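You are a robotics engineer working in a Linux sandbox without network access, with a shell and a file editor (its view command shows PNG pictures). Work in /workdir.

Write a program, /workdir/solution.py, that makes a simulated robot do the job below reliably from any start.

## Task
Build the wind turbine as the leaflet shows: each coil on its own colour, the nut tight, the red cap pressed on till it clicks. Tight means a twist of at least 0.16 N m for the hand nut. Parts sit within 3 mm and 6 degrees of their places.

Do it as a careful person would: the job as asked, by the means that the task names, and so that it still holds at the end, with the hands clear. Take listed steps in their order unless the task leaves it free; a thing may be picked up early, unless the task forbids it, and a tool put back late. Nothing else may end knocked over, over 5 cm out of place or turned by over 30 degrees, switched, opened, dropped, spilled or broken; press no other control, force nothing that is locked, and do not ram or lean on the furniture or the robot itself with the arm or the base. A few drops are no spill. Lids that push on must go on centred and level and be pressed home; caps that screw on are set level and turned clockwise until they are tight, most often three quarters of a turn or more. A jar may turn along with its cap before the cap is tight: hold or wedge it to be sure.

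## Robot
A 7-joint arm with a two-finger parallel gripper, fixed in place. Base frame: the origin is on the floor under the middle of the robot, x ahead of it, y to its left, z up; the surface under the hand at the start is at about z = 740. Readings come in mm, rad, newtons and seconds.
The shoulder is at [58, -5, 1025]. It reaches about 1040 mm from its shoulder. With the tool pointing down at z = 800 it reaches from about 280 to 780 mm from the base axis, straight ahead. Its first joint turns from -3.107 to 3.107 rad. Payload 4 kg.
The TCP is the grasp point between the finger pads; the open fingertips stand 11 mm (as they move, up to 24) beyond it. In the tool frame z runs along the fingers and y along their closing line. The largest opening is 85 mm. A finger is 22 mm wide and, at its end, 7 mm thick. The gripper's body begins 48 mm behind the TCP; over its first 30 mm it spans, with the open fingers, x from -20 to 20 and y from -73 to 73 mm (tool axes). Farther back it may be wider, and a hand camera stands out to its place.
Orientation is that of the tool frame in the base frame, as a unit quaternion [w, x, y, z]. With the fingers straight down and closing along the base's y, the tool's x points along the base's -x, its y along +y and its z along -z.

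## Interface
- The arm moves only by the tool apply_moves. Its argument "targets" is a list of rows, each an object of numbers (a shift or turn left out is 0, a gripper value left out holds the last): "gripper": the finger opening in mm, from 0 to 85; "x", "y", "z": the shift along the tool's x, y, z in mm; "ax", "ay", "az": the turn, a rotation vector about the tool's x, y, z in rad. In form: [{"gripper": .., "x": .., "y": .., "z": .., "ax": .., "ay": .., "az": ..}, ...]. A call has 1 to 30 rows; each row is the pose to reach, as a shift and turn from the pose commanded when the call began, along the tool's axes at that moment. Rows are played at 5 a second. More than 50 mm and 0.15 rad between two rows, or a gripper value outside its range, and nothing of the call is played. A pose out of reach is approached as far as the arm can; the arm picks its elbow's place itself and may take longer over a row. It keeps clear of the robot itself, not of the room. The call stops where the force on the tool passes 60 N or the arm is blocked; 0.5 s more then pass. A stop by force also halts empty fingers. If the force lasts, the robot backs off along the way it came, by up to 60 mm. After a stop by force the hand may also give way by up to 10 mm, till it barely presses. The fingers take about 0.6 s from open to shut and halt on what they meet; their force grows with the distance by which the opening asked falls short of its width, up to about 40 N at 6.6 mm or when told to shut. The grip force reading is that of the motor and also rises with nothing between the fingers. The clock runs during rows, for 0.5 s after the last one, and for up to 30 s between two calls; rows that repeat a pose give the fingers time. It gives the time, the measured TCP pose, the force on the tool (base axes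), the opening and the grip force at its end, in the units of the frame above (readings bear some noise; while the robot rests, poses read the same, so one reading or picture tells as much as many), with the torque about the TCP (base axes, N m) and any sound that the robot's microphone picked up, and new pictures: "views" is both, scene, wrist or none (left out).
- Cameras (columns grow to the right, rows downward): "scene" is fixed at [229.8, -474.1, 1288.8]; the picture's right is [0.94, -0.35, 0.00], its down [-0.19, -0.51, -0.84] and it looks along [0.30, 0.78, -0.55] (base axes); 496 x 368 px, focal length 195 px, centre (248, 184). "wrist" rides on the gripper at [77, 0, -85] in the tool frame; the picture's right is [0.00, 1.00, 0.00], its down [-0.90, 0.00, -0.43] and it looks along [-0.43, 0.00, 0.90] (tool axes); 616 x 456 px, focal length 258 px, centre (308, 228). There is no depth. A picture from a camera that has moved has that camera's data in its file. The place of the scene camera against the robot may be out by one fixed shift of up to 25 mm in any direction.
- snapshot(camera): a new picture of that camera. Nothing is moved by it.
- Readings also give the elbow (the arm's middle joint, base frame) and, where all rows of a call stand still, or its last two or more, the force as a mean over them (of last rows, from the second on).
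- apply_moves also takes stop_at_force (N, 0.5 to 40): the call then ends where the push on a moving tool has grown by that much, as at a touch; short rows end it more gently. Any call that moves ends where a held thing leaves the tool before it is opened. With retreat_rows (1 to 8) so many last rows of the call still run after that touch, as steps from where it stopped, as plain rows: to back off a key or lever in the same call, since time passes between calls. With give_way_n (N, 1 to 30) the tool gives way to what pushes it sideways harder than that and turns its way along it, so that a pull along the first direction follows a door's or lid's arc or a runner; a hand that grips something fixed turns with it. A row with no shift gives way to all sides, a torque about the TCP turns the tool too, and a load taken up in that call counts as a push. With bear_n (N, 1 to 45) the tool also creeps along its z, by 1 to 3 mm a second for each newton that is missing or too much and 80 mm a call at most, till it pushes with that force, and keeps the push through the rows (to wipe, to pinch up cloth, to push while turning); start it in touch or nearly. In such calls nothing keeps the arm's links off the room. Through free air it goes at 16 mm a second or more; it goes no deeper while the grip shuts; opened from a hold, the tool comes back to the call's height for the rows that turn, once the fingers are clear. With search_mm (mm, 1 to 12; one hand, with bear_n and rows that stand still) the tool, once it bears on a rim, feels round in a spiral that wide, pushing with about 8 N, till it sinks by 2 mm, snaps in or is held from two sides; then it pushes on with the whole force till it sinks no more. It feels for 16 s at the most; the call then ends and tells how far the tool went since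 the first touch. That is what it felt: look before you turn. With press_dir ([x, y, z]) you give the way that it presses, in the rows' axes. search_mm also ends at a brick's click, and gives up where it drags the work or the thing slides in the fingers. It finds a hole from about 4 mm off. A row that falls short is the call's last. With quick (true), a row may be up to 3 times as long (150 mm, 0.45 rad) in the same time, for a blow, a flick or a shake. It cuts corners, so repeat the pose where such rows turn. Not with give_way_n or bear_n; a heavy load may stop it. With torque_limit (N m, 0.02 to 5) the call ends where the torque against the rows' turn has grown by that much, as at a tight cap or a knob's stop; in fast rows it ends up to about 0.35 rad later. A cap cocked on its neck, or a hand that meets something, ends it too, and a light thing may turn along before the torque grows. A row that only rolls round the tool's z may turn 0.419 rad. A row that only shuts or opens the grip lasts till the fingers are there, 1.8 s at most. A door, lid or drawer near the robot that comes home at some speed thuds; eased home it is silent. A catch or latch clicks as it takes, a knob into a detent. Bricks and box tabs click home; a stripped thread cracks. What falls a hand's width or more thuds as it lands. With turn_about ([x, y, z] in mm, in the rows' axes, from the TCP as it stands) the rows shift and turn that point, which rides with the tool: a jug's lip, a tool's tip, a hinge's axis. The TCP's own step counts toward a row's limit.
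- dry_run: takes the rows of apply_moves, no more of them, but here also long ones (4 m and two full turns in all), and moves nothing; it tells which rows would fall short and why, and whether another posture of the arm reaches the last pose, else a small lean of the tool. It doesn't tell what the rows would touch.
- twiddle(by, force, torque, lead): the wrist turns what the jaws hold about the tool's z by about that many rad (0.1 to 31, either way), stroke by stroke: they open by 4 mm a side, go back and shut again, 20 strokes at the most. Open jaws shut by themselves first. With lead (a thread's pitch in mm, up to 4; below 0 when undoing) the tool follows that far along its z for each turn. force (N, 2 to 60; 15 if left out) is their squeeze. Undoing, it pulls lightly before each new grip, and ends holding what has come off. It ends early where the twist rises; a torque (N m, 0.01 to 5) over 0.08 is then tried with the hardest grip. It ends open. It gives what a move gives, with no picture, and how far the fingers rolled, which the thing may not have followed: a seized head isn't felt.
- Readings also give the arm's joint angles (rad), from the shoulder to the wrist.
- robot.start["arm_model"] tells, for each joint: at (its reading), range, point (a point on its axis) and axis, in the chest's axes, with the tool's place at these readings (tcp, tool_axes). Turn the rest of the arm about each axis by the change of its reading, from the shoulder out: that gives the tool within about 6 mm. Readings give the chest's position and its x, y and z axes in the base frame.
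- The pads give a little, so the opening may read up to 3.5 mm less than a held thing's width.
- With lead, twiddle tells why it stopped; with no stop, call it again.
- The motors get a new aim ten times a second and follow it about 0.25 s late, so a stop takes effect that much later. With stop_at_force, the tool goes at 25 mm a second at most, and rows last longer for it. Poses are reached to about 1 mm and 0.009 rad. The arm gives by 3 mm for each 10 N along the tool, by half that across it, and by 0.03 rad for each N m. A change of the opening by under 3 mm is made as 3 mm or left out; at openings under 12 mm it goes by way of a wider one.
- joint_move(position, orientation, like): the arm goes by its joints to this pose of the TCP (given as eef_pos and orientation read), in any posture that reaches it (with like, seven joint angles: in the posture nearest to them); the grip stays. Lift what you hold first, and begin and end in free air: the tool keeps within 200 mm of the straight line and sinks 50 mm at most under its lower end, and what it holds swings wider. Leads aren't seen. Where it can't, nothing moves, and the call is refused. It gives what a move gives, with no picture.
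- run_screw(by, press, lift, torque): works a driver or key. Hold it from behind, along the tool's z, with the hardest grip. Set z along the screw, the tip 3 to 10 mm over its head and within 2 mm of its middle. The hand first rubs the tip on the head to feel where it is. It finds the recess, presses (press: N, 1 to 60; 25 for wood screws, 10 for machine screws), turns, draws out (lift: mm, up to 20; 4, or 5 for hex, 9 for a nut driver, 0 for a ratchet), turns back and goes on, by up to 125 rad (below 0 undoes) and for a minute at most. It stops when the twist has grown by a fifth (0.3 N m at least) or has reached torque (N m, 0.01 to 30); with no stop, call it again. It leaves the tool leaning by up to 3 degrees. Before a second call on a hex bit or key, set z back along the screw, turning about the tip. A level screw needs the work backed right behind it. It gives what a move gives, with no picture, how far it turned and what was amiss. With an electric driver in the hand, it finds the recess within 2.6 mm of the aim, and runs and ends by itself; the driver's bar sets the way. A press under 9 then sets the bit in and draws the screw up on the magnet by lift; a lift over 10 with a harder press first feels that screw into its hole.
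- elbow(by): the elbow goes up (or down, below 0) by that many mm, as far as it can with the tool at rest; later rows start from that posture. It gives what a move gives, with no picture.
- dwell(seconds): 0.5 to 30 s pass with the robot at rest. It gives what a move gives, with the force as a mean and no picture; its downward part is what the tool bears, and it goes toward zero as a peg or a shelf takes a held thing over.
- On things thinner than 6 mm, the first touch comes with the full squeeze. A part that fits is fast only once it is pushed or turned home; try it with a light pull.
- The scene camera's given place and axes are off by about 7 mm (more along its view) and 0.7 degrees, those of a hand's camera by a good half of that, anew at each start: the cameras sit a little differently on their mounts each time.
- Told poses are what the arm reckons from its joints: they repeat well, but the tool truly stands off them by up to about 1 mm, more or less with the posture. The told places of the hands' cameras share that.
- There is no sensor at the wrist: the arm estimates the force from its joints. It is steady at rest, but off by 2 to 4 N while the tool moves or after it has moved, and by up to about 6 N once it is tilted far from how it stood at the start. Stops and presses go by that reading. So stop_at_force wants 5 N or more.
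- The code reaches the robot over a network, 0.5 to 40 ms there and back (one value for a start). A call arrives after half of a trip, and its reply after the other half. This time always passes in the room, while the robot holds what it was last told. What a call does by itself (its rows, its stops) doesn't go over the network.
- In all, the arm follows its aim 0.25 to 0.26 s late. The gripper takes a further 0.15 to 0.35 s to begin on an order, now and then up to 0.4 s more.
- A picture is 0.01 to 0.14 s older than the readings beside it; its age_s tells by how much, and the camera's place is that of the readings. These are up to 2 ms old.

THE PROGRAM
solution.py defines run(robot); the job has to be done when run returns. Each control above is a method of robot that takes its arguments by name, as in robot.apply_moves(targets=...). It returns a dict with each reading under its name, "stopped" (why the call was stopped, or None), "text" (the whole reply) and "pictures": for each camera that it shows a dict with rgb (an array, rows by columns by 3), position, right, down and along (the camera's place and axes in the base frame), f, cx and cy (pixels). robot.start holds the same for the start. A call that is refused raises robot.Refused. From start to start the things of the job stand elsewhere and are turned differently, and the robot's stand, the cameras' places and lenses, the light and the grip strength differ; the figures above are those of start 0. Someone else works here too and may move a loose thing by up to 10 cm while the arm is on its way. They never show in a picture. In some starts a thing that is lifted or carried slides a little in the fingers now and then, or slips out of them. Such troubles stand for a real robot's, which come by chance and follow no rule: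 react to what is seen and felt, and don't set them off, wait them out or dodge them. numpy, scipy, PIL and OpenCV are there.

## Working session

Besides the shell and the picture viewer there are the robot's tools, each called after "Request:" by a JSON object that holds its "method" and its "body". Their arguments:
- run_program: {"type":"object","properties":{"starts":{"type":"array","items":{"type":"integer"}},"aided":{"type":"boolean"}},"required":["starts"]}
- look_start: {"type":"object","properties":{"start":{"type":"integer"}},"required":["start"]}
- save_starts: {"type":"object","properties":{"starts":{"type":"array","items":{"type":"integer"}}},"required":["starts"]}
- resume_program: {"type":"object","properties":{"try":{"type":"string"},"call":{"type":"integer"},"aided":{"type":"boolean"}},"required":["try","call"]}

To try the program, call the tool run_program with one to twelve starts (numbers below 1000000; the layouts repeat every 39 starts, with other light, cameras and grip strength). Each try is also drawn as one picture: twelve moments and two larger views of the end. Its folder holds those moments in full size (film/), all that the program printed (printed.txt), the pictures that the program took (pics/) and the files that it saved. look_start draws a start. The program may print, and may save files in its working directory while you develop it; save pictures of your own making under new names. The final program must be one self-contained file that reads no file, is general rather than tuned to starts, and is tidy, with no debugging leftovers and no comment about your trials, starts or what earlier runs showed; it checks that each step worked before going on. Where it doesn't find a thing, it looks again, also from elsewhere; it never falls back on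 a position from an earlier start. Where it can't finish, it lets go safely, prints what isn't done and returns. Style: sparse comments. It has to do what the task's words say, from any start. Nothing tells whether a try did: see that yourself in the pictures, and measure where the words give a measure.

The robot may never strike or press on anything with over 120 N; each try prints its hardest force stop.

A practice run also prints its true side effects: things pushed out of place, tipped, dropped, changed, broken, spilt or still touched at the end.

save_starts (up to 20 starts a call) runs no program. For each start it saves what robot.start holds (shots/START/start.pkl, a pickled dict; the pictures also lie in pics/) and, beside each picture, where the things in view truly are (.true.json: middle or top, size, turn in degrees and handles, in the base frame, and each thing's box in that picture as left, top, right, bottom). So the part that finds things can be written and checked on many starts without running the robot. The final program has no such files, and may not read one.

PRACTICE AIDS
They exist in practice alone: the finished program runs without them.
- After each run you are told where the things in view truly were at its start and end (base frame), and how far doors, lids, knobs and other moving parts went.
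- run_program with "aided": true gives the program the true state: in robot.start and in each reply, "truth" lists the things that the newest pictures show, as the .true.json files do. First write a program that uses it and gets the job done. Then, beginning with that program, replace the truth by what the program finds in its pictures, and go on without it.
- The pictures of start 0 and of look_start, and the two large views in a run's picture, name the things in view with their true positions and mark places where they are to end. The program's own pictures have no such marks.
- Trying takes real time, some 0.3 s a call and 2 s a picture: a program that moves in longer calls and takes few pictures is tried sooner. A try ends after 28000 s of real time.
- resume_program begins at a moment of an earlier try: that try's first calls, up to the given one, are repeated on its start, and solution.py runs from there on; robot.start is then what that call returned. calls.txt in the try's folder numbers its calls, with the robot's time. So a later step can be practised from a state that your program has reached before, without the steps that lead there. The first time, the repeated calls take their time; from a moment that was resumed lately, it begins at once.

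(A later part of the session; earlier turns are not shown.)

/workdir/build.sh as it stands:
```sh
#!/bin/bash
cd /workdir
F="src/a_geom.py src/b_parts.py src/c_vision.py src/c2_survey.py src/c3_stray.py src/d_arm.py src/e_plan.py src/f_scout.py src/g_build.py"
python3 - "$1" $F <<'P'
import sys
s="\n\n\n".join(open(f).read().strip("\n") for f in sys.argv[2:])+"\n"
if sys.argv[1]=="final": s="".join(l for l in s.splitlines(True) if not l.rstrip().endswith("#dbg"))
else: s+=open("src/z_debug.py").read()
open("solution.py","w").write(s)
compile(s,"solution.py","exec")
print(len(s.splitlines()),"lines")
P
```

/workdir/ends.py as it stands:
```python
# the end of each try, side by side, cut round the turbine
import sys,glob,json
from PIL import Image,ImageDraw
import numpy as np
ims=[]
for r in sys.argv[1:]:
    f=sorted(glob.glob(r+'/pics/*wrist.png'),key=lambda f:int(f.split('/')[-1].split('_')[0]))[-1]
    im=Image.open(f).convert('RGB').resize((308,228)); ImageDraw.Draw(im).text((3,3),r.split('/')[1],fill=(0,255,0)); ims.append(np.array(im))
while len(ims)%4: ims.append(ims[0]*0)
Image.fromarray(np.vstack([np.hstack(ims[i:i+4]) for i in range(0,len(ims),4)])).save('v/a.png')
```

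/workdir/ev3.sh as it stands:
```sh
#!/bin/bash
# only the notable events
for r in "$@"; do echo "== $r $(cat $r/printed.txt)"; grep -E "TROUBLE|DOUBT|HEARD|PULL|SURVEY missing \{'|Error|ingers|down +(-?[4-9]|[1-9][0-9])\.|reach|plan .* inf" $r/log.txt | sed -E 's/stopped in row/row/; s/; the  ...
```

```bash
cd /workdir; sed -n 1420,1930p solution.py
```

```text
            if (part.slant > 0.02 or part.at[2] > self.table + 3) and (plan := self.plan_rescue(part)):
                return plan
        parts = self.loose(kind)
        if not parts:
            raise Trouble(f"no {kind} was found")
        if gap(base.at, SHOULDER) > SHAFT_REACH and len(self.stack()) <= 7:
            plan = self.plan_pull() or (self.plan(parts, seats) if kind != "bearing" else None) \
                or self.plan_clearing([base.at - polar(90, azimuth(base.at))])
        else:
            plan = self.plan_ahead(seats) or self.plan(parts, seats)
        plan = plan or self.plan_handover(parts, seats) \
            or self.plan_clearing([t.at for t in parts] + [seat.pose[:3, 3] for seat in seats])
        if plan is None:
            raise Trouble(f"there is no way to bring a {kind} to its place")
        return plan


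# ---------------------------------------------------------------- getting about and looking

TABLE = 740.0
# Rounds of pictures over the table: the hand's x values and y values.
OVERVIEWS = (((366, 586), (-300, -50, 200, 450)), ((358, 620), (-380, -150, 80, 310, 520)),
             ((374, 520, 660), (-330, -110, 110, 330, 500)))


class Scout:
    """Keeps the bench's picture of the table true."""

    def __init__(self, robot):
        self.arm, self.bench = Arm(robot), Bench(TABLE)
        self.mount, self.gains = np.zeros(6), np.ones(3)
        self.held = self.in_hand = self.target = None
        self.calibrated, self.stale, self.doubted, self.rounds = False, True, [], 0

    def spheres(self, opening=None):
        """The hand and what it holds."""
        spheres = hand_spheres(round(max(opening or 0, self.arm.opening)))
        if self.held:
            hull = self.held.shape.spheres()
            spheres = np.vstack([spheres, np.c_[carry(self.in_hand, hull[:, :3]), hull[:, 3]]])
        return spheres

    def travel(self, goal, opening=None):
        spheres = self.spheres(opening)
        self.arm.mind_elbow(lowest(self.arm.aim[None], spheres)[0] > self.bench.table + SHAFT_TOP + 20)
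        poses = self.bench.route(self.arm.aim, goal, spheres, self.bench.besides(self.held))
        poses = [row for a, b in zip([self.arm.aim] + poses, poses) for row in steps(a, b, 48, 0.145)]
        if not self.arm.play(poses, opening):
            raise Trouble(self.arm.reply["stopped"] or "the arm fell short on its way")

    def back_off(self):
        """Goes straight up as far as is free, since things may no longer be where they were."""
        poses = np.array([raised(self.arm.aim, d) for d in range(0, 300, 15)])
        clear = self.bench.clearance(poses, self.spheres(), self.bench.besides(self.held))
        free = (clear >= min(clear[0], 1)) & (posture(poses[:, :3, 3], poses[:, :3, :3])[1] > 0.05)
        count = np.cumprod(free & (poses[:, 2, 3] < self.bench.table + 300)).sum()
        if count > 1:
            self.arm.line(poses[count - 1], 5, stop_at_force=15)

    def picture(self):
        picture = self.arm.picture()
        view = View(picture, self.arm.opening, self.mount, self.gains)
        self.arm.adopt(view.tool)
        if self.held:
            self.held.pose = view.tool @ self.in_hand
        return view

    def look(self):
        """Takes a picture, and notes if something in it is no longer where it was."""
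        view, bench = self.picture(), self.bench
        for thing in bench.loose() + [bench.plate()]:
            if thing is self.held or gap(thing.at, view.eye) > 300 or any(gap(thing.at, p) < 5 for p in self.doubted):
                continue
            match = view.match(thing.shape, thing.pose, bench.besides(thing), 3)
            if match.visible >= 25 and match.weight.sum() < 0.25 * match.visible:
                self.doubted.append(thing.at)
                self.stale = True
        return view

    def overview(self):
        columns, rows = OVERVIEWS[self.rounds % len(OVERVIEWS)]
        self.rounds += 1
        views = []
        for k, x in enumerate(columns):
            for y in rows[::-1] if k % 2 else rows:
                tool = frame([x, y, self.bench.table + 300], attitude(0, -25 * DEG))
                if self.bench.clearance(tool[None], hand_spheres(85), self.bench.things)[0] > 12:
                    self.travel(tool, 85)
                    views.append(self.picture())
        return views

    def from_above(self):
        """A picture of the stack, taken clear over the shaft."""
        self.travel(frame(self.bench.things[0].at + [-70, 0, 300], attitude(0, -22 * DEG)), 85)
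        return self.picture()

    def viewpoint(self, points, yaw, lean, top):
        """A free pose with the given attitude that shows the points from near by, below a line in the picture."""
        centre, ticks = points.mean(0), np.arange(-200, 201, 25)
        places = np.array([(x, y, z) for x in ticks for y in ticks for z in (105, 135, 170)]) + centre
        tools = np.tile(frame(centre, attitude(yaw + azimuth(centre), lean)), (len(places), 1, 1))
        tools[:, :3, 3] = places
        lenses = tools @ LENS
        local = (points - lenses[:, None, :3, 3]) @ lenses[:, :3, :3]
        u, v = np.moveaxis(local[..., :2] / local[..., 2:].clip(1), -1, 0)
        score = ((abs(u) < 1.05) & (v > -top) & (v < 0.15)).mean(1) - np.linalg.norm(local, axis=-1).mean(1) / 400
        best = tools[np.argsort(-score)[:150]]
        free = self.bench.clearance(best, hand_spheres(85), self.bench.things) > 22
        free &= lowest(best, hand_spheres(85)) > self.bench.table + CRUISE
        free &= posture(best[:, :3, 3], best[:, :3, :3])[1] > 0.12
        return best[free][0] if free.any() else None

    def close_views(self, points, attitudes, top=0.8):
        for yaw, lean in attitudes:
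            tool = self.viewpoint(points, yaw * DEG, lean * DEG, top)
            if tool is not None:
                self.travel(tool, 85)
                yield self.picture()

    def unfold(self):
        arm = self.arm
        arm.rise(TABLE + 340 - arm.aim[2, 3])
        arm.line(frame(SHOULDER + polar(370, azimuth(arm.aim[:3, 3]), 85), arm.aim[:3, :3]))
        arm.elbow_up(frame([400, -200, TABLE + 360], attitude(0, 0)))

    def learn_camera(self, views):
        """Finds the base, and from its coloured seats how the camera sits and how high the table is."""
        bench = self.bench
        gains = white_balance(views, TABLE)
        self.gains = self.gains * gains
        for view in views:
            view.tint(gains)
        chart = Chart(views, TABLE)
        bench.things = chart.find({"base": 1}, [], least=0.2)
        if not bench.things:
            raise Trouble("the base was not found")
        base = bench.things[0]
        base.built = True
        near = chart.best_views(base.at, 5) + [self.from_above()]
        self.adjust(views + near, near, 0.0)
        chart = Chart(views, TABLE)
        bench.things += chart.find({k: 1 for k in KIT if k.endswith("disc")}, bench.things)
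        bench.set_clutter(*chart.clutter(bench.things))
        if chart.stub_behind(base):
            base.pose = base.pose @ flat([0, 0, 0], np.pi)
        for view in self.close_views(carry(base.pose, polar(75, np.arange(12) * 30 * DEG, BASE_TOP)),
                                     ((0, -25), (90, 0), (140, 30), (150, 0), (-90, 0), (-140, 30))):
            near.append(view)
            if refine([view], base.shape, search([view], base.shape, base.pose, (), 14, step=2)).quality < 0.3:
                raise Trouble("the base has been moved")
        self.adjust(views + near, near, 1.0)
        bench.table, self.calibrated = base.at[2], True

    def adjust(self, views, near, height_freedom):
        base = self.bench.things[0]
        mount, base.pose, quality = calibrate(near, base.pose, self.mount, height_freedom)
        if quality < 0.6:
            raise Trouble("the pictures of the base do not agree")
        self.mount = mount
        for view in views:
            view.remount(mount)

    def survey(self):
        """Looks over the whole table and lists the loose parts afresh; what has moved gets a closer look."""
        bench, views = self.bench, self.overview()
        known = bench.besides(self.target) if self.calibrated else None
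        if self.calibrated:
            self.find_stack(views)
        else:
            self.learn_camera(views)
        stack = bench.stack()
        chart = Chart(views, bench.table, stack[1:])
        bench.things = stack + chart.find(bench.missing(stack), stack)
        bench.set_clutter(*chart.clutter(bench.things))
        for part in bench.loose() if known else ():
            if not any(t.kind == part.kind and np.linalg.norm(t.at - part.at) < 5 for t in known):
                bench.things.remove(part)
                self.inspect(part)
        return chart

    def find_stack(self, views):
        plate = self.bench.plate()
        near = Chart(views, plate.at[2]).best_views(plate.at)
        found = self.track(near) or self.track(near, 8, 1.5) or self.track(near, 110, 2.5)
        if not (found and self.track([self.from_above()], 3)):
            raise Trouble("the base was not found again")

    def inspect(self, guess):
        """Looks from all round at what may be a part, and lists it if it is one."""
        bench, points = self.bench, guess.middle + polar(min(guess.shape.radius, 25), np.arange(6) * 60 * DEG)
        bench.things.append(guess)
        views = list(self.close_views(points, ((135, 15), (70, 5), (0, -25), (-70, 5), (-135, 15)), 0.3))
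        bench.things.remove(guess)
        fit = fit_stray(views, guess, bench.things, bench.table)
        part = Thing(guess.kind, fit.pose)
        exposed = fit.quality * fit.count > 0.4 * sum(len(v.edges(part.shape, part.pose)[0]) for v in views)
        alone = all(np.linalg.norm(t.middle - part.middle) > 10 for t in bench.things)
        if fit.quality > 0.5 and exposed and alone and (part.slant > 0.3 or colour_fits(views, part.kind, part.pose)):
            bench.things.append(part)

    def hunt(self, chart, near):
        """Looks for the parts that are neither built in nor standing on the table."""
        bench = self.bench
        for kind in filter(bench.missing(bench.things).get, KIT):
            for guess in suspects(chart, kind, bench.things, bench.ever_bare, near)[:5]:
                if bench.missing(bench.things)[kind]:
                    self.inspect(guess)

    def track(self, views, span=0, step=1.0):
        """Updates where the stack stands, from its top plate; false if the views show that it is not there."""
        plate = self.bench.plate()
        others, guess = self.bench.besides(plate), plate.pose
        if span:
            guess = search(views, plate.shape, guess, others if span < 20 else (), span, 10 * DEG, step)
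        fit = refine(views, plate.shape, guess, others if span < 20 else (), (2, 2, 1, 0, 0, 0.05))
        if fit.quality > 0.45 and fit.count >= 25:
            self.bench.move_stack(fit.pose @ inv(plate.pose))
        return fit.quality > 0.45 or fit.count < 12 and not span

    def watch_stack(self):
        """Looks at the stack from where the hand is, since the arm's small errors change with its posture."""
        view = self.look()
        if not (self.track([view]) or self.track([view], 8)):
            raise Trouble("the base has been moved")
        return view

    def sight(self, part, views, span):
        """Updates where a loose part stands."""
        if self.stale:
            raise Trouble("something has been moved")
        others = self.bench.besides(part)
        guess = search(views, part.shape, part.pose, others, span, 4 * DEG * bool(part.shape.period or part.slant))
        fit = refine(views, part.shape, guess, others, reaches=(2, 1.5))
        if fit.count < 15:
            return
        if fit.quality < (0.45 if part.slant < 0.3 else 0.3):
            raise Trouble(f"the {part.kind} is not where it was")
        part.pose = fit.pose

    def seated(self, seat, views, part=None):
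        """Whether the pictures show a part in its seat."""
        fit = refine(views, SHAPES[seat.kind], seat.pose, self.bench.besides(part), (2, 2, 1, 0, 0, 0.05))
        return fit.quality > 0.35 and np.linalg.norm(fit.pose[:3, 3] - seat.pose[:3, 3]) < 2.8


# ---------------------------------------------------------------- building

PITCH, SWING = 1.25, 155 * DEG
SNUG, TIGHT = 0.25, 0.3  # N m
# How far over its seat a part may come to rest before it is screwed or pressed home.
STANDOFF = {"nut": 13.0, "cap": 5.0}
# Tries at a seat: a small turn, and whether to feel round for the hole.
TRIES = ((0, False), (0, True), (0, True), (2, True), (-2, True))


class Builder(Scout):
    def __init__(self, robot):
        super().__init__(robot)
        self.grasp, self.faults = None, []
        # Pictures that make no sense can upset the fitting, too.
        self.mishaps = (Trouble, robot.Refused, ValueError, IndexError)

    def holding(self):
        return -3.5 < self.arm.opening - self.grasp.width < 2.5

    def pick(self, plan):
        arm, (part, grasp, tool, _) = self.arm, plan
        self.target, part.pose = part, tool @ inv(grasp.hold)
        self.travel(raised(tool, CRUISE), grasp.opening)
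        views = [self.look()]
        self.sight(part, views, 6)
        arm.line(raised(part.pose @ grasp.hold, 30), rest=1, step=15)
        self.sight(part, views + [self.look()], 1)
        tool = part.pose @ grasp.hold
        if not arm.line(tool, 4, stop_at_force=8):
            if arm.pose[2, 3] > tool[2, 3] + 2.5:
                arm.rise(CRUISE)
                raise Trouble(f"the fingers met something beside the {part.kind}")
            arm.rise(2.5)
            grasp = grasp._replace(hold=inv(part.pose) @ arm.aim)
        self.grasp = grasp
        arm.grip(grasp.width - 8)
        if not self.holding():
            arm.grip(grasp.opening)
            arm.rise(CRUISE)
            raise Trouble(f"the {part.kind} is not between the fingers")
        self.held, self.in_hand = part, inv(grasp.hold)
        view = self.picture()
        fit = refine([view], part.shape, part.pose, self.bench.besides(part), (1, 1, 0.5, 0, 0, 0.05))
        if fit.quality > 0.45:
            self.in_hand = inv(view.tool) @ fit.pose
        if not arm.rise(CRUISE, step=18):
            raise Trouble(f"the {part.kind} did not come up")

    def check_hold(self, view):
        """Makes sure that the part is still held, and measures it anew if it has slid."""
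        part = self.held
        if not self.holding():
            raise Trouble(f"the {part.kind} slipped out")
        axes = rot(UP * heading(view.tool)[0])

        def measure(span, turn, freedom):
            guess = search([view], part.shape, part.pose, (), span, turn, axes=axes[:, [2, 0, 1]])
            return better(*(refine([view], part.shape, pose, (), freedom, axes=axes) for pose in (part.pose, guess)))

        # One view can hardly tell a tilt or a shift from a slide, and it is the slide that weight favours.
        fit = measure((12, 0), 0, (0, 0.3, 1.5, 0, 0, 0))
        if part.shape.radius > 20:
            fit = better(fit, measure((12, 4), 12 * DEG, (1.5, 0.5, 1.5, 0.01, 0.04, 0.02)))
        change = inv(part.pose) @ fit.pose
        moved = max(np.linalg.norm(change[:3, 3]), 30 * np.linalg.norm(rotvec(change[:3, :3])))
        if moved > 1 and fit.quality > 0.5:
            part.pose, self.in_hand = fit.pose, inv(view.tool) @ fit.pose

    def goal(self, seat):
        return seat.pose @ inv(self.in_hand)

    def standoff(self, seat):
        """How far the held part's foot is over its seat."""
        pose = self.arm.pose @ self.in_hand
        return pose[2, 3] - seat.pose[2, 3] + 25 * max(tilt_of(inv(seat.pose) @ pose) - DEG, 0)

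    def line_up(self, seat):
        """Measures the part in the hand, and the stack below it."""
        self.check_hold(self.watch_stack() if seat.parent else self.look())
        if seat.parent and tilt_of(self.grasp.hold @ self.in_hand) > 6 * DEG:
            raise Trouble(f"the {seat.kind} has tilted in the fingers")

    def insert(self, seat):
        """Lowers the held part into a seat, trying again where it meets a rim."""
        arm, entry, limit = self.arm, self.bench.entry_height(seat), STANDOFF.get(seat.kind, 4.0)
        height = entry - 6
        for turn, feel in TRIES:
            self.line_up(seat)
            goal = seat.pose @ flat([0, 0, 0], turn * DEG) @ inv(self.in_hand)
            arm.line(raised(goal, height))
            arm.line(raised(goal, -0.5), 2.5 if height < 50 else 4, stop_at_force=8)
            if feel and self.standoff(seat) > limit:
                arm.bear(8, search_mm=3.5)
                arm.line(raised(arm.aim, -self.standoff(seat) - 0.5), 3, stop_at_force=8)
            self.check_hold(self.picture())
            if self.standoff(seat) < limit:
                return
            height = min(self.standoff(seat) + 6, entry - 6)
            arm.rise(height + 6 - self.standoff(seat), step=5)
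        raise Trouble(f"the {seat.kind} did not go down")

    def place(self, seat):
        arm, part, entry = self.arm, self.held, self.bench.entry_height(seat)
        self.travel(raised(self.goal(seat), entry))
        try:
            self.insert(seat)
        except Trouble:
            arm.rise(max(entry - self.standoff(seat), 0), step=5, stop_at_force=25)
            raise
        if seat.parent and part.kind == "nut":
            self.screw(self.standoff(seat))
        if seat.parent and part.kind == "cap":
            self.press()
        arm.grip(self.grasp.width + 8)
        part.pose, self.held = seat.pose, None
        arm.line(backed(arm.aim) if seat.on_shaft else raised(arm.aim, 50), 15)
        views = [self.look()]
        if not (self.seated(seat, views, part)
                or seat.parent and self.track(views, 8) and self.seated(seat, views, part)):
            self.bench.things.remove(part)
            raise Trouble(f"the {part.kind} is not in its place")
        if seat.parent:
            self.bench.add_to_stack(part)
        # A part that is laid on its side may roll.
        self.stale |= part.slant > 0.3

    def screw(self, left):
        """Runs the nut down in long strokes, then tightens it."""
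        arm, width = self.arm, self.grasp.width
        for _ in range(14):
            by = to_state(arm.aim)[3] + SWING
            angle, done = arm.roll(by, width - 8, PITCH * by / (2 * np.pi), torque_limit=SNUG)
            left -= PITCH * angle / (2 * np.pi)
            if left < (-1.0 if done else 2.5):
                break
            if not done:
                left -= PITCH * arm.roll(-0.6, width - 8)[0] / (2 * np.pi)
            arm.roll(to_state(arm.aim)[3] - SWING, width + 9)
        for _ in range(8):
            arm.settle(arm.robot.twiddle(by=4, lead=PITCH, torque=TIGHT, force=20))
            if "rose to the torque" in (arm.reply["stopped"] or ""):
                return
        self.faults.append("the nut may not be tight")

    def press(self):
        """Presses the cap home, with the fingertips on its top if the grip alone does not do it."""
        arm = self.arm
        if "snap" not in arm.heard:
            arm.bear(18)
        if "snap" not in arm.heard:
            arm.grip(self.grasp.width + 8)
            arm.rise(32, step=10)
            arm.grip(0)
            arm.line(raised(arm.aim, -22), 2.5, stop_at_force=8)
            arm.bear(45)
            if "snap" not in arm.heard:
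                arm.rise(-54 * GIVE, step=2)
                arm.rise(54 * GIVE)
            arm.rise(8)
        if "snap" not in arm.heard:
            self.faults.append("the cap was not heard to click")

    def pull_base(self, tool, shift):
        """Draws the base nearer by its shaft, since the nut and the cap need the hand upright over it."""
        arm, bench = self.arm, self.bench
        before = bench.things[0].at
        self.travel(backed(tool), 30)
        if not self.track([self.look()], 3) or self.stale:
            raise Trouble("something has been moved")
        tool = shifted(tool, bench.things[0].at - before)
        if arm.line(tool, 5, stop_at_force=8):
            arm.grip(0)
            arm.line(shifted(tool, shift + UP), 4, stop_at_force=30)
            bench.move_stack(frame((arm.pose - tool)[:3, 3] * [1, 1, 0]))
            arm.rise(-1)
            arm.grip(30)
        arm.line(backed(arm.aim), 15)
        if not self.track([self.picture()], 6):
            raise Trouble("the base is not where it was drawn to")

    def advance(self, seats):
        plan, self.arm.heard = self.bench.next_plan(seats), ""
        if isinstance(plan, Pull):
            return self.pull_base(*plan)
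        if plan.seat.parent and plan.part.kind.endswith("disc"):
            # The disc will hide the stack.
            self.travel(raised(plan.seat.pose @ plan.grasp.hold, self.bench.entry_height(plan.seat)), 85)
            self.watch_stack()
        self.pick(plan)
        self.place(plan.seat)

    def free_hand(self):
        """Sets a part that is still held down on the table."""
        if self.held and self.holding():
            seats, tools, costs = self.bench.rate_places(
                self.bench.free_seats(self.held), inv(self.in_hand), self.grasp, self.held)
            costs += 0.1 * rows_between(to_state(self.arm.aim), to_state(tools))
            if not np.isfinite(costs.min()):
                raise Trouble(f"there is no room to set the {self.held.kind} down")
            self.place(seats[costs.argmin()])
        elif self.held:
            self.bench.things.remove(self.held)
            self.held = None

    def take_stock(self):
        """Surveys the table; parts that are not on it may be in their seats, or have fallen."""
        bench, near = self.bench, (self.target.at if self.target else SHOULDER)
        chart = self.survey()
        for seat in bench.open_seats():
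            if bench.missing(bench.things)[seat.kind] and self.seated(seat, chart.best_views(seat.pose[:3, 3])):
                bench.add_to_stack(Thing(seat.kind, seat.pose))
        self.hunt(chart, near)
        bench.set_clutter(*chart.clutter(bench.things))
        self.stale = False

    def build(self):
        """Works through the leaflet; gives up after several rounds in a row that add no part."""
        bench, setbacks, best, reason = self.bench, 0, 0, None
        self.unfold()
        while setbacks < 14:
            try:
                self.free_hand()
                if self.stale:
                    self.take_stock()
                seats = bench.open_seats()
                if not seats:
                    return
                self.advance(seats)
            except self.mishaps as trouble:
                self.stale, reason = True, trouble
                self.back_off()
            setbacks, best = (0, len(bench.stack())) if len(bench.stack()) > best else (setbacks + 1, best)
        self.faults.append(f"stopped, since {reason}" if reason else "stopped without headway")

    def finish(self):
        """Lets go, and takes the hand clear of everything."""
        arm = self.arm
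        with suppress(*self.mishaps):
            self.free_hand()
        try:
            if self.held:
                self.held.pose = arm.pose @ self.in_hand
                arm.rise(self.bench.table - self.held.bottom, step=4, stop_at_force=8)
                arm.grip(self.grasp.width + 8)
                self.held = None
                arm.line(backed(arm.aim), 15)
            self.travel(frame([380, 0, self.bench.table + 330], attitude(0, 0)))
        except self.mishaps as trouble:
            self.faults.append(f"the hand is not parked, since {trouble}")


def run(robot):
    builder = Builder(robot)
    builder.build()
    builder.finish()
    left = [f"{n} x {kind}" for kind, n in builder.bench.missing(builder.bench.stack()).items() if n]
    if left:
        builder.faults.append("not built in: " + ", ".join(left))
    print("Not done: " + "; ".join(builder.faults) if builder.faults else "The turbine is built.")
```

```bash
cd /workdir; ./build.sh
```

```text
2066 lines
```

Request:
{"method": "run_program", "body": {"starts": [79,82,83,87,92,93,94,95], "aided": true}}

```text
start 79: the program ran to its end; ended at 1235 s after 586 calls; force stops 0; side effects: none; picture: runs/034_start79/film.png
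truly, at the start (base frame, mm): turbine base middle [597.0, 200.0, 864.0], turned -90.0 degrees; red coil middle [415.0, 298.0, 748.0], turned -70.0 degrees; yellow coil middle [357.0, 360.0, 748.0], turned 93.0 degrees; blue coil middle [375.0, 133.0, 748.0], turned -74.0 degrees; red coil middle [475.0, 424.0, 748.0], turned 99.0 degrees; yellow coil middle [344.0, -93.0, 748.0], turned -83.0 degrees; blue coil middle [725.0, 186.0, 748.0], turned -5.0 degrees; ball bearing middle [422.0, 356.0, 746.0], turned -174.0 degrees; magnet disc middle [622.0, 417.0, 753.0], turned -79.0 degrees; wind scoop middle [375.0, 12.0, 775.0], turned 106.0 degrees; wind scoop middle [598.0, -280.0, 775.0], turned -121.0 degrees; wind scoop middle [431.0, -145.0, 775.0], turned -29.0 degrees; wind scoop middle [461.0, 51.0, 775.0], turned -86.0 degrees; wind scoop middle [449.0, 204.0, 775.0], turned 163.0 degrees; wind scoop middle [453.0, -292.0, 775.0], turned -69.0 degrees; pegged disc middle [626.0, -33.0, 751.0], turned 47.0 degrees
truly, at the end (base frame, mm): turbine base middle [597.0, 200.0, 864.0], turned -90.0 degrees; magnet disc middle [590.0, 200.0, 793.0], turned -90.0 degrees; wind scoop middle [554.0, 167.0, 888.0], turned -150.0 degrees; wind scoop middle [579.0, 250.0, 888.0], turned 90.0 degrees; wind scoop middle [542.0, 215.0, 823.0], turned 150.0 degrees; pegged disc middle [591.0, 201.0, 859.0], turned 30.0 degrees; cover disc middle [590.0, 201.0, 924.0], turned 30.0 degrees; ball bearing middle [590.0, 201.0, 942.0], turned -155.0 degrees; hand nut middle [590.0, 200.0, 968.0], turned -47.0 degrees; rain cap middle [590.0, 200.0, 988.0], turned -65.0 degrees
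The turbine is built.

start 82: the program ran to its end; ended at 982 s after 485 calls; force stops 0; side effects: none; picture: runs/034_start82/film.png
truly, at the start (base frame, mm): turbine base middle [697.0, 50.0, 864.0], turned -90.0 degrees; red coil middle [599.0, 252.0, 748.0], turned -1.0 degrees; yellow coil middle [517.0, 82.0, 748.0], turned -154.0 degrees; blue coil middle [572.0, -69.0, 748.0], turned -177.0 degrees; red coil middle [462.0, 351.0, 748.0], turned 9.0 degrees; yellow coil middle [484.0, 201.0, 748.0], turned 10.0 degrees; blue coil middle [538.0, 312.0, 748.0], turned -116.0 degrees; ball bearing middle [553.0, 198.0, 746.0], turned -48.0 degrees; magnet disc middle [742.0, 259.0, 753.0], turned -73.0 degrees; wind scoop middle [471.0, -79.0, 775.0], turned 109.0 degrees; wind scoop middle [843.0, -390.0, 775.0], turned 135.0 degrees; wind scoop middle [465.0, -211.0, 775.0], turned -136.0 degrees; wind scoop middle [560.0, -245.0, 775.0], turned 174.0 degrees; wind scoop middle [472.0, -346.0, 775.0], turned 128.0 degrees; wind scoop middle [681.0, -408.0, 775.0], turned 9.0 degrees; pegged disc middle [732.0, -158.0, 751.0], turned 7.0 degrees
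truly, at the end (base frame, mm): turbine base middle [697.0, 50.0, 864.0], turned -90.0 degrees; ball bearing middle [691.0, 50.0, 942.0], turned -7.0 degrees; magnet disc middle [691.0, 51.0, 793.0], turned 30.0 degrees; wind scoop middle [727.0, 85.0, 823.0], turned 30.0 degrees; wind scoop middle [643.0, 65.0, 823.0], turned 150.0 degrees; wind scoop middle [679.0, 100.0, 888.0], turned 90.0 degrees; pegged disc middle [691.0, 51.0, 859.0], turned 30.0 degrees; cover disc middle [690.0, 50.0, 924.0], turned 30.0 degrees; hand nut middle [690.0, 50.0, 968.0], turned -78.0 degrees; rain cap middle [690.0, 50.0, 988.0], turned 66.0 degrees
The turbine is built.

start 83: the program ran to its end; ended at 988 s after 481 calls; force stops 0; side effects: none; picture: runs/034_start83/film.png
truly, at the start (base frame, mm): turbine base middle [672.0, 172.0, 864.0], turned -85.0 degrees; red coil middle [509.0, 471.0, 748.0], turned -141.0 degrees; yellow coil middle [513.0, 203.0, 748.0], turned -139.0 degrees; blue coil middle [437.0, 187.0, 748.0], turned 85.0 degrees; red coil middle [520.0, 321.0, 748.0], turned 124.0 degrees; yellow coil middle [423.0, 103.0, 748.0], turned -122.0 degrees; blue coil middle [532.0, 392.0, 748.0], turned 173.0 degrees; ball bearing middle [429.0, 293.0, 746.0], turned -8.0 degrees; magnet disc middle [693.0, 412.0, 753.0], turned 177.0 degrees; wind scoop middle [449.0, 19.0, 775.0], turned -82.0 degrees; wind scoop middle [429.0, -105.0, 775.0], turned 159.0 degrees; wind scoop middle [591.0, -131.0, 775.0], turned -124.0 degrees; wind scoop middle [522.0, -32.0, 775.0], turned -121.0 degrees; wind scoop middle [600.0, -253.0, 775.0], turned -48.0 degrees; wind scoop middle [853.0, -214.0, 775.0], turned 141.0 degrees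; pegged disc middle [729.0, -48.0, 751.0], turned 176.0 degrees
truly, at the end (base frame, mm): turbine base middle [672.0, 172.0, 864.0], turned -85.0 degrees; magnet disc middle [666.0, 171.0, 793.0], turned 156.0 degrees; wind scoop middle [633.0, 134.0, 888.0], turned -144.0 degrees; wind scoop middle [682.0, 124.0, 823.0], turned -85.0 degrees; wind scoop middle [617.0, 181.0, 823.0], turned 156.0 degrees; pegged disc middle [666.0, 171.0, 859.0], turned 155.0 degrees; cover disc middle [666.0, 172.0, 924.0], turned -85.0 degrees
The turbine is built.

start 87: the program ran to its end; ended at 1093 s after 530 calls; force stops 0; side effects: none; picture: runs/034_start87/film.png
truly, at the start (base frame, mm): turbine base middle [647.0, 0.0, 864.0], turned -90.0 degrees; red coil middle [429.0, 165.0, 748.0], turned 80.0 degrees; yellow coil middle [497.0, -81.0, 748.0], turned 176.0 degrees; blue coil middle [430.0, -11.0, 748.0], turned -81.0 degrees; red coil middle [467.0, 95.0, 748.0], turned -22.0 degrees; yellow coil middle [454.0, -304.0, 748.0], turned 9.0 degrees; blue coil middle [497.0, 172.0, 748.0], turned -57.0 degrees; ball bearing middle [471.0, 297.0, 746.0], turned -100.0 degrees; magnet disc middle [659.0, 235.0, 753.0], turned -72.0 degrees; wind scoop middle [413.0, -114.0, 775.0], turned -81.0 degrees; wind scoop middle [623.0, -439.0, 775.0], turned -147.0 degrees; wind scoop middle [456.0, -401.0, 775.0], turned -98.0 degrees; wind scoop middle [424.0, -212.0, 775.0], turned 58.0 degrees; wind scoop middle [494.0, -232.0, 775.0], turned -94.0 degrees; wind scoop middle [550.0, -398.0, 775.0], turned 88.0 degrees; pegged disc middle [660.0, -225.0, 751.0], turned -30.0 degrees
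truly, at the end (base frame, mm): turbine base middle [647.0, 0.0, 864.0], turned -90.0 degrees; magnet disc middle [640.0, 0.0, 793.0], turned -90.0 degrees; wind scoop middle [689.0, -14.0, 888.0], turned -30.0 degrees; wind scoop middle [604.0, -34.0, 888.0], turned -150.0 degrees; wind scoop middle [651.0, -48.0, 823.0], turned -91.0 degrees; wind scoop middle [592.0, 16.0, 823.0], turned 150.0 degrees; pegged disc middle [641.0, 1.0, 859.0], turned 30.0 degrees; cover disc middle [641.0, 1.0, 924.0], turned -90.0 degrees; rain cap middle [640.0, 0.0, 988.0], turned -125.0 degrees
The turbine is built.

start 92: the program ran to its end; ended at 931 s after 465 calls; force stops 0; side effects: none; picture: runs/034_start92/film.png
truly, at the start (base frame, mm): turbine base middle [647.0, 100.0, 864.0], turned -90.0 degrees; red coil middle [486.0, 393.0, 748.0], turned 105.0 degrees; yellow coil middle [453.0, 181.0, 748.0], turned -139.0 degrees; blue coil middle [464.0, 107.0, 748.0], turned -96.0 degrees; red coil middle [447.0, 249.0, 748.0], turned -122.0 degrees; yellow coil middle [445.0, 54.0, 748.0], turned -90.0 degrees; blue coil middle [513.0, 329.0, 748.0], turned -87.0 degrees; ball bearing middle [427.0, 341.0, 746.0], turned -161.0 degrees; magnet disc middle [652.0, 326.0, 753.0], turned -80.0 degrees; wind scoop middle [421.0, -55.0, 775.0], turned -15.0 degrees; wind scoop middle [614.0, -305.0, 775.0], turned -61.0 degrees; wind scoop middle [423.0, -269.0, 775.0], turned 139.0 degrees; wind scoop middle [509.0, -14.0, 775.0], turned -81.0 degrees; wind scoop middle [445.0, -135.0, 775.0], turned -100.0 degrees; wind scoop middle [523.0, -253.0, 775.0], turned -12.0 degrees; pegged disc middle [663.0, -105.0, 751.0], turned -8.0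 degrees
truly, at the end (base frame, mm): turbine base middle [647.0, 100.0, 864.0], turned -90.0 degrees; ball bearing middle [640.0, 100.0, 942.0], turned 132.0 degrees; magnet disc middle [640.0, 100.0, 793.0], turned -90.0 degrees; wind scoop middle [651.0, 51.0, 823.0], turned -90.0 degrees; wind scoop middle [603.0, 66.0, 888.0], turned -150.0 degrees; wind scoop middle [592.0, 115.0, 823.0], turned 150.0 degrees; wind scoop middle [688.0, 84.0, 888.0], turned -31.0 degrees; pegged disc middle [640.0, 100.0, 859.0], turned 29.0 degrees; cover disc middle [639.0, 99.0, 924.0], turned 29.0 degrees; hand nut middle [640.0, 100.0, 968.0], turned 66.0 degrees; rain cap middle [640.0, 100.0, 988.0], turned -2.0 degrees
The turbine is built.

start 93: the program ran to its end; ended at 1194 s after 578 calls; force stops 0; side effects: none; picture: runs/034_start93/film.png
truly, at the start (base frame, mm): turbine base middle [597.0, 200.0, 864.0], turned -90.0 degrees; red coil middle [400.0, 513.0, 748.0], turned -9.0 degrees; yellow coil middle [387.0, 284.0, 748.0], turned -86.0 degrees; blue coil middle [436.0, 211.0, 748.0], turned -145.0 degrees; red coil middle [369.0, 365.0, 748.0], turned -85.0 degrees; yellow coil middle [444.0, 149.0, 748.0], turned 176.0 degrees; blue coil middle [435.0, 345.0, 748.0], turned -93.0 degrees; ball bearing middle [443.0, 275.0, 746.0], turned -174.0 degrees; magnet disc middle [605.0, 410.0, 753.0], turned -73.0 degrees; wind scoop middle [376.0, 180.0, 775.0], turned -90.0 degrees; wind scoop middle [366.0, 7.0, 775.0], turned 175.0 degrees; wind scoop middle [428.0, -276.0, 775.0], turned -27.0 degrees; wind scoop middle [444.0, 75.0, 775.0], turned -95.0 degrees; wind scoop middle [455.0, -22.0, 775.0], turned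 -93.0 degrees; wind scoop middle [374.0, -189.0, 775.0], turned 168.0 degrees; pegged disc middle [628.0, -47.0, 751.0], turned -43.0 degrees
truly, at the end (base frame, mm): turbine base middle [597.0, 200.0, 864.0], turned -90.0 degrees; magnet disc middle [591.0, 200.0, 793.0], turned -90.0 degrees; wind scoop middle [554.0, 166.0, 888.0], turned -150.0 degrees; wind scoop middle [602.0, 151.0, 823.0], turned -89.0 degrees; wind scoop middle [543.0, 214.0, 823.0], turned 150.0 degrees; pegged disc middle [591.0, 200.0, 859.0], turned 30.0 degrees; cover disc middle [590.0, 201.0, 924.0], turned 151.0 degrees; hand nut middle [590.0, 200.0, 968.0], turned 159.0 degrees; rain cap middle [590.0, 200.0, 988.0], turned -32.0 degrees
The turbine is built.

start 94: the program ran to its end; ended at 974 s after 448 calls; force stops 0; side effects: none; picture: runs/034_start94/film.png
truly, at the start (base frame, mm): turbine base middle [547.0, 150.0, 864.0], turned -90.0 degrees; red coil middle [428.0, 505.0, 748.0], turned -149.0 degrees; yellow coil middle [370.0, 293.0, 748.0], turned 94.0 degrees; blue coil middle [349.0, 89.0, 748.0], turned -133.0 degrees; red coil middle [415.0, 137.0, 748.0], turned 107.0 degrees; yellow coil middle [288.0, 82.0, 748.0], turned 176.0 degrees; blue coil middle [384.0, 352.0, 748.0], turned -104.0 degrees; ball bearing middle [306.0, 275.0, 746.0], turned -102.0 degrees; magnet disc middle [581.0, 396.0, 753.0], turned -75.0 degrees; wind scoop middle [339.0, 8.0, 775.0], turned 158.0 degrees; wind scoop middle [315.0, -77.0, 775.0], turned -89.0 degrees; wind scoop middle [351.0, -160.0, 775.0], turned -89.0 degrees; wind scoop middle [420.0, 10.0, 775.0], turned -96.0 degrees; wind scoop middle [432.0, -133.0, 775.0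], turned -81.0 degrees; wind scoop middle [366.0, -301.0, 775.0], turned 178.0 degrees; pegged disc middle [600.0, -102.0, 751.0], turned -48.0 degrees
truly, at the end (base frame, mm): turbine base middle [547.0, 150.0, 864.0], turned -90.0 degrees; ball bearing middle [540.0, 150.0, 942.0], turned -42.0 degrees; magnet disc middle [540.0, 150.0, 793.0], turned -90.0 degrees; wind scoop middle [503.0, 116.0, 888.0], turned -150.0 degrees; wind scoop middle [492.0, 165.0, 823.0], turned 150.0 degrees; wind scoop middle [552.0, 101.0, 823.0], turned -90.0 degrees; pegged disc middle [541.0, 150.0, 859.0], turned 150.0 degrees; cover disc middle [541.0, 151.0, 924.0], turned -90.0 degrees; hand nut middle [540.0, 150.0, 968.0], turned 176.0 degrees; rain cap middle [540.0, 150.0, 988.0], turned 56.0 degrees
The turbine is built.

start 95: the program ran to its end; ended at 957 s after 474 calls; force stops 0; side effects: none; picture: runs/034_start95/film.png
truly, at the start (base frame, mm): turbine base middle [647.0, 0.0, 864.0], turned -90.0 degrees; red coil middle [403.0, 341.0, 748.0], turned -18.0 degrees; yellow coil middle [495.0, 40.0, 748.0], turned -62.0 degrees; blue coil middle [513.0, 207.0, 748.0], turned -2.0 degrees; red coil middle [513.0, 104.0, 748.0], turned -27.0 degrees; yellow coil middle [411.0, -53.0, 748.0], turned -109.0 degrees; blue coil middle [440.0, 231.0, 748.0], turned -98.0 degrees; ball bearing middle [517.0, -64.0, 746.0], turned 172.0 degrees; magnet disc middle [663.0, 236.0, 753.0], turned -80.0 degrees; wind scoop middle [477.0, -137.0, 775.0], turned -97.0 degrees; wind scoop middle [412.0, -219.0, 775.0], turned -105.0 degrees; wind scoop middle [462.0, -433.0, 775.0], turned 14.0 degrees; wind scoop middle [433.0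, -314.0, 775.0], turned 31.0 degrees; wind scoop middle [508.0, -245.0, 775.0], turned -96.0 degrees; wind scoop middle [533.0, -348.0, 775.0], turned -83.0 degrees; pegged disc middle [707.0, -233.0, 751.0], turned -36.0 degrees
truly, at the end (base frame, mm): turbine base middle [647.0, 0.0, 864.0], turned -90.0 degrees; magnet disc middle [640.0, 0.0, 793.0], turned -90.0 degrees; wind scoop middle [592.0, 15.0, 823.0], turned 150.0 degrees; wind scoop middle [651.0, -49.0, 823.0], turned -90.0 degrees; wind scoop middle [603.0, -34.0, 888.0], turned -151.0 degrees; pegged disc middle [640.0, 0.0, 859.0], turned 150.0 degrees; cover disc middle [640.0, 0.0, 924.0], turned -91.0 degrees; ball bearing middle [640.0, 0.0, 942.0], turned 111.0 degrees; hand nut middle [640.0, 0.0, 968.0], turned 32.0 degrees; rain cap middle [640.0, 0.0, 988.0], turned 34.0 degrees
The turbine is built.
```

```bash
cd /workdir; ./ev3.sh runs/034* | cut -c1-220 | head -90; OMP_NUM_THREADS=1 python3 ends.py runs/034*; ls runs/034_start83 | head -20
```

```text
== runs/034_start79 The turbine is built.
[113] !the red coil did not come up  [136] SURVEY missing {'red coil': 1} [297] !the pegged disc did not come up  [418] !the cover disc did not come up  [502] plan nut 0 inf None [530]    down 26.6 [538]    down 8.76 [55
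== runs/034_start82 The turbine is built.
[90] DOUBT blue coil  [90] !something has been moved  [295] plan scoop 0 inf None [328] plan scoop 0 inf None [426]    down 26.37 [434]    down 9.71 [451] ingers rolled: 0.035 tight [466]    down 9.62 [479] HEARD snap 
== runs/034_start83 The turbine is built.
[142] DOUBT bearing  [142] !something has been moved  [149] !the arm fell short on its way  [336] plan scoop 0 inf None [433]    down 9.68 [450] ingers rolled: 0.035 tight [465]    down 9.37 [475] HEARD snap 
== runs/034_start87 The turbine is built.
[28] !the base has been moved  [125] !the blue coil is not between the fingers  [427] plan nut 0 inf None [456]    down 25.41 [464]    down 8.3 [484] ingers rolled: 0.017 tight [487] plan cap 0 inf None [524] HEARD snap 
== runs/034_start92 The turbine is built.
[26] !the base has been moved  [388] plan nut 0 inf None [417]    down 8.88 [434] ingers rolled: 0.035 tight [458] HEARD snap 
== runs/034_start93 The turbine is built.
[263] !the scoop did not come up  [285] SURVEY missing {'scoop': 1} [414]    down 8.5 [434] ingers rolled: 0.035 tight [447] HEARD thud [447] !row 6: the held thing left the tool [491] plan cap 18 inf None [572] HEARD sn
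== runs/034_start94 The turbine is built.
[75] DOUBT blue coil  [75] !something has been moved  [401]    down 8.5 [418] ingers rolled: 0.175 tight [442] HEARD snap 
== runs/034_start95 The turbine is built.
[344] plan nut 0 inf None [373]    down 7.83 [390] ingers rolled: 0.017 tight [398] DOUBT cap  [398] !something has been moved  [432] plan cap 0 inf None [468] HEARD snap 
calls.txt
film
film.png
first.pkl
log.txt
pics
printed.txt
replies.txt
solution.py
view0005.pkl
view0007.pkl
view0009.pkl
view0011.pkl
view0014.pkl
view0016.pkl
view0018.pkl
view0020.pkl
view0022.pkl
view0024.pkl
view0026.pkl
```

View /workdir/runs/034_start83/film.png

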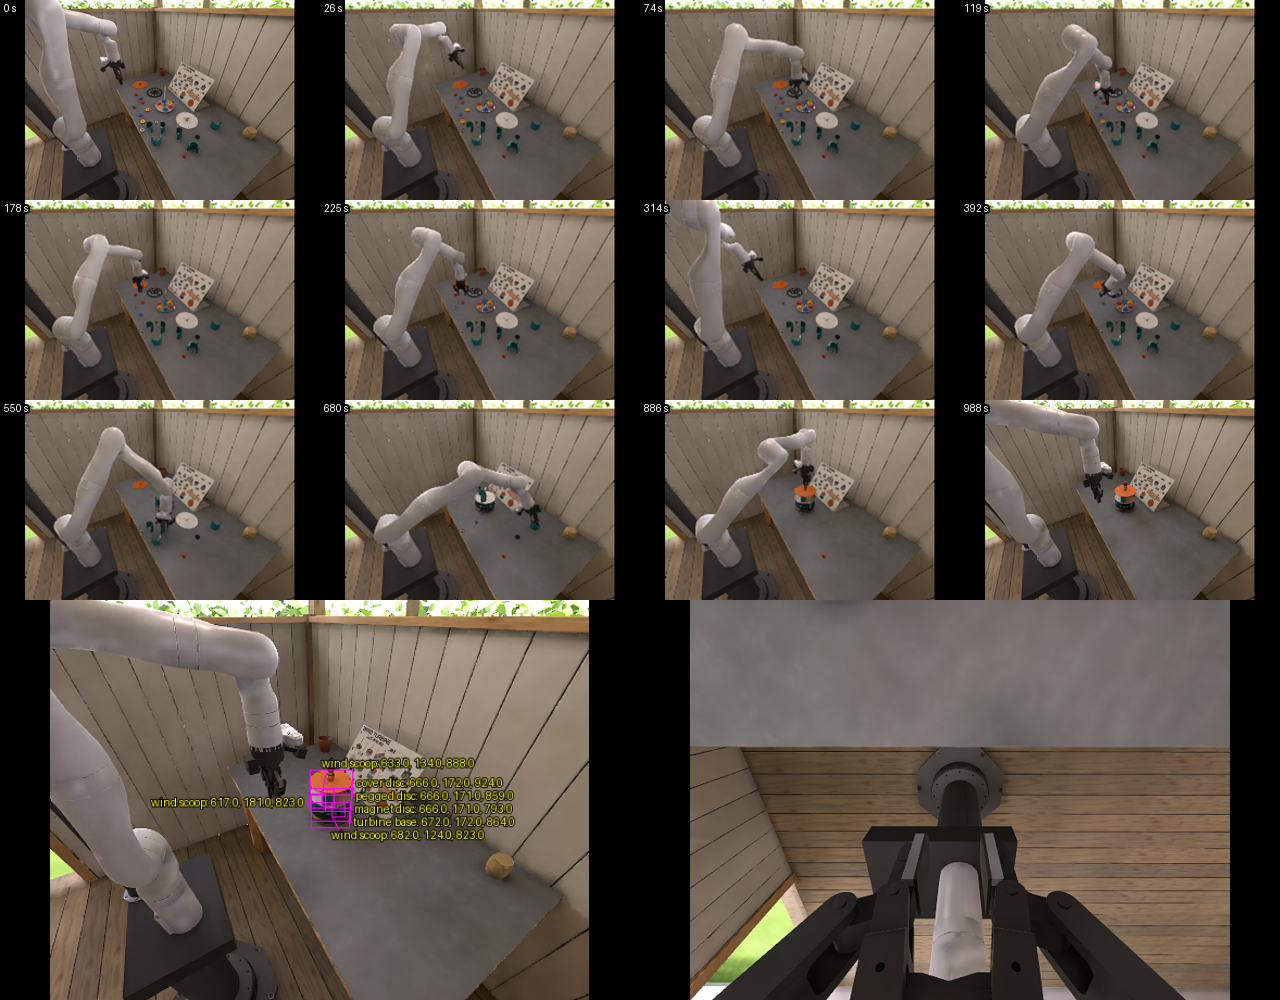

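View /workdir/v/a.png

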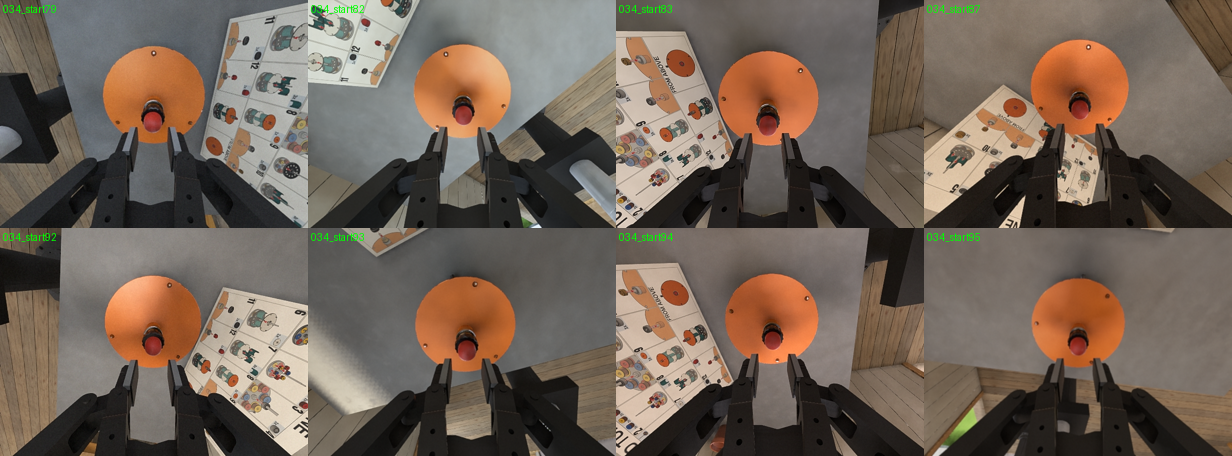

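```bash
cd /workdir; cat ends.py; cat ev3.sh; ls runs/034_start83/pics | tail -5; ls runs/034_start83/film; tail -12 runs/034_start83/calls.txt | cut -c1-200; du -sh runs; df -h /workdir | tail -1
```

```text
# the end of each try, side by side, cut round the turbine
import sys,glob,json
from PIL import Image,ImageDraw
import numpy as np
ims=[]
for r in sys.argv[1:]:
    f=sorted(glob.glob(r+'/pics/*wrist.png'),key=lambda f:int(f.split('/')[-1].split('_')[0]))[-1]
    im=Image.open(f).convert('RGB').resize((308,228)); ImageDraw.Draw(im).text((3,3),r.split('/')[1],fill=(0,255,0)); ims.append(np.array(im))
while len(ims)%4: ims.append(ims[0]*0)
Image.fromarray(np.vstack([np.hstack(ims[i:i+4]) for i in range(0,len(ims),4)])).save('v/a.png')
#!/bin/bash
# only the notable events
for r in "$@"; do echo "== $r $(cat $r/printed.txt)"; grep -E "TROUBLE|DOUBT|HEARD|PULL|SURVEY missing \{'|Error|ingers|down +(-?[4-9]|[1-9][0-9])\.|reach|plan .* inf" $r/log.txt | sed -E 's/stopped in row/row/; s/; the commanded.*//; s/ [0-9]+s ([0-9]+r)\]/]/; s/(down [0-9.]+) .*/\1/; s/ \| strokes.*torque asked.*/ tight/; s/ \| strokes.*//; s/(DOUBT [a-z ]+).*/\1/; s/TROUBLE /!/' | cut -c1-70 | tr '\n' ' '; echo; done
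518_wrist.png
524_wrist.json
524_wrist.png
529_wrist.json
529_wrist.png
00_0s.png
01_26s.png
02_74s.png
03_119s.png
04_178s.png
05_225s.png
06_314s.png
07_392s.png
08_550s.png
09_680s.png
10_886s.png
11_988s.png
470 971.2 s apply_moves
471 974.1 s apply_moves
472 974.8 s apply_moves
473 975.7 s apply_moves
474 976.5 s apply_moves
475 978.2 s apply_moves
476 978.9 s apply_moves
477 980.8 s apply_moves
478 981.9 s apply_moves
479 982.6 s apply_moves
480 984.7 s joint_move
481 988.2 s apply_moves
8.8G	runs
/dev/vda        252G   11G   71G  14% /
```

```bash
cd /workdir; ./build.sh final; md5sum solution.py; cp solution.py sol_final_v6a.py
```

```text
1924 lines
c0f80bd46565a11a1c5d5ce08b9870cd  solution.py
```

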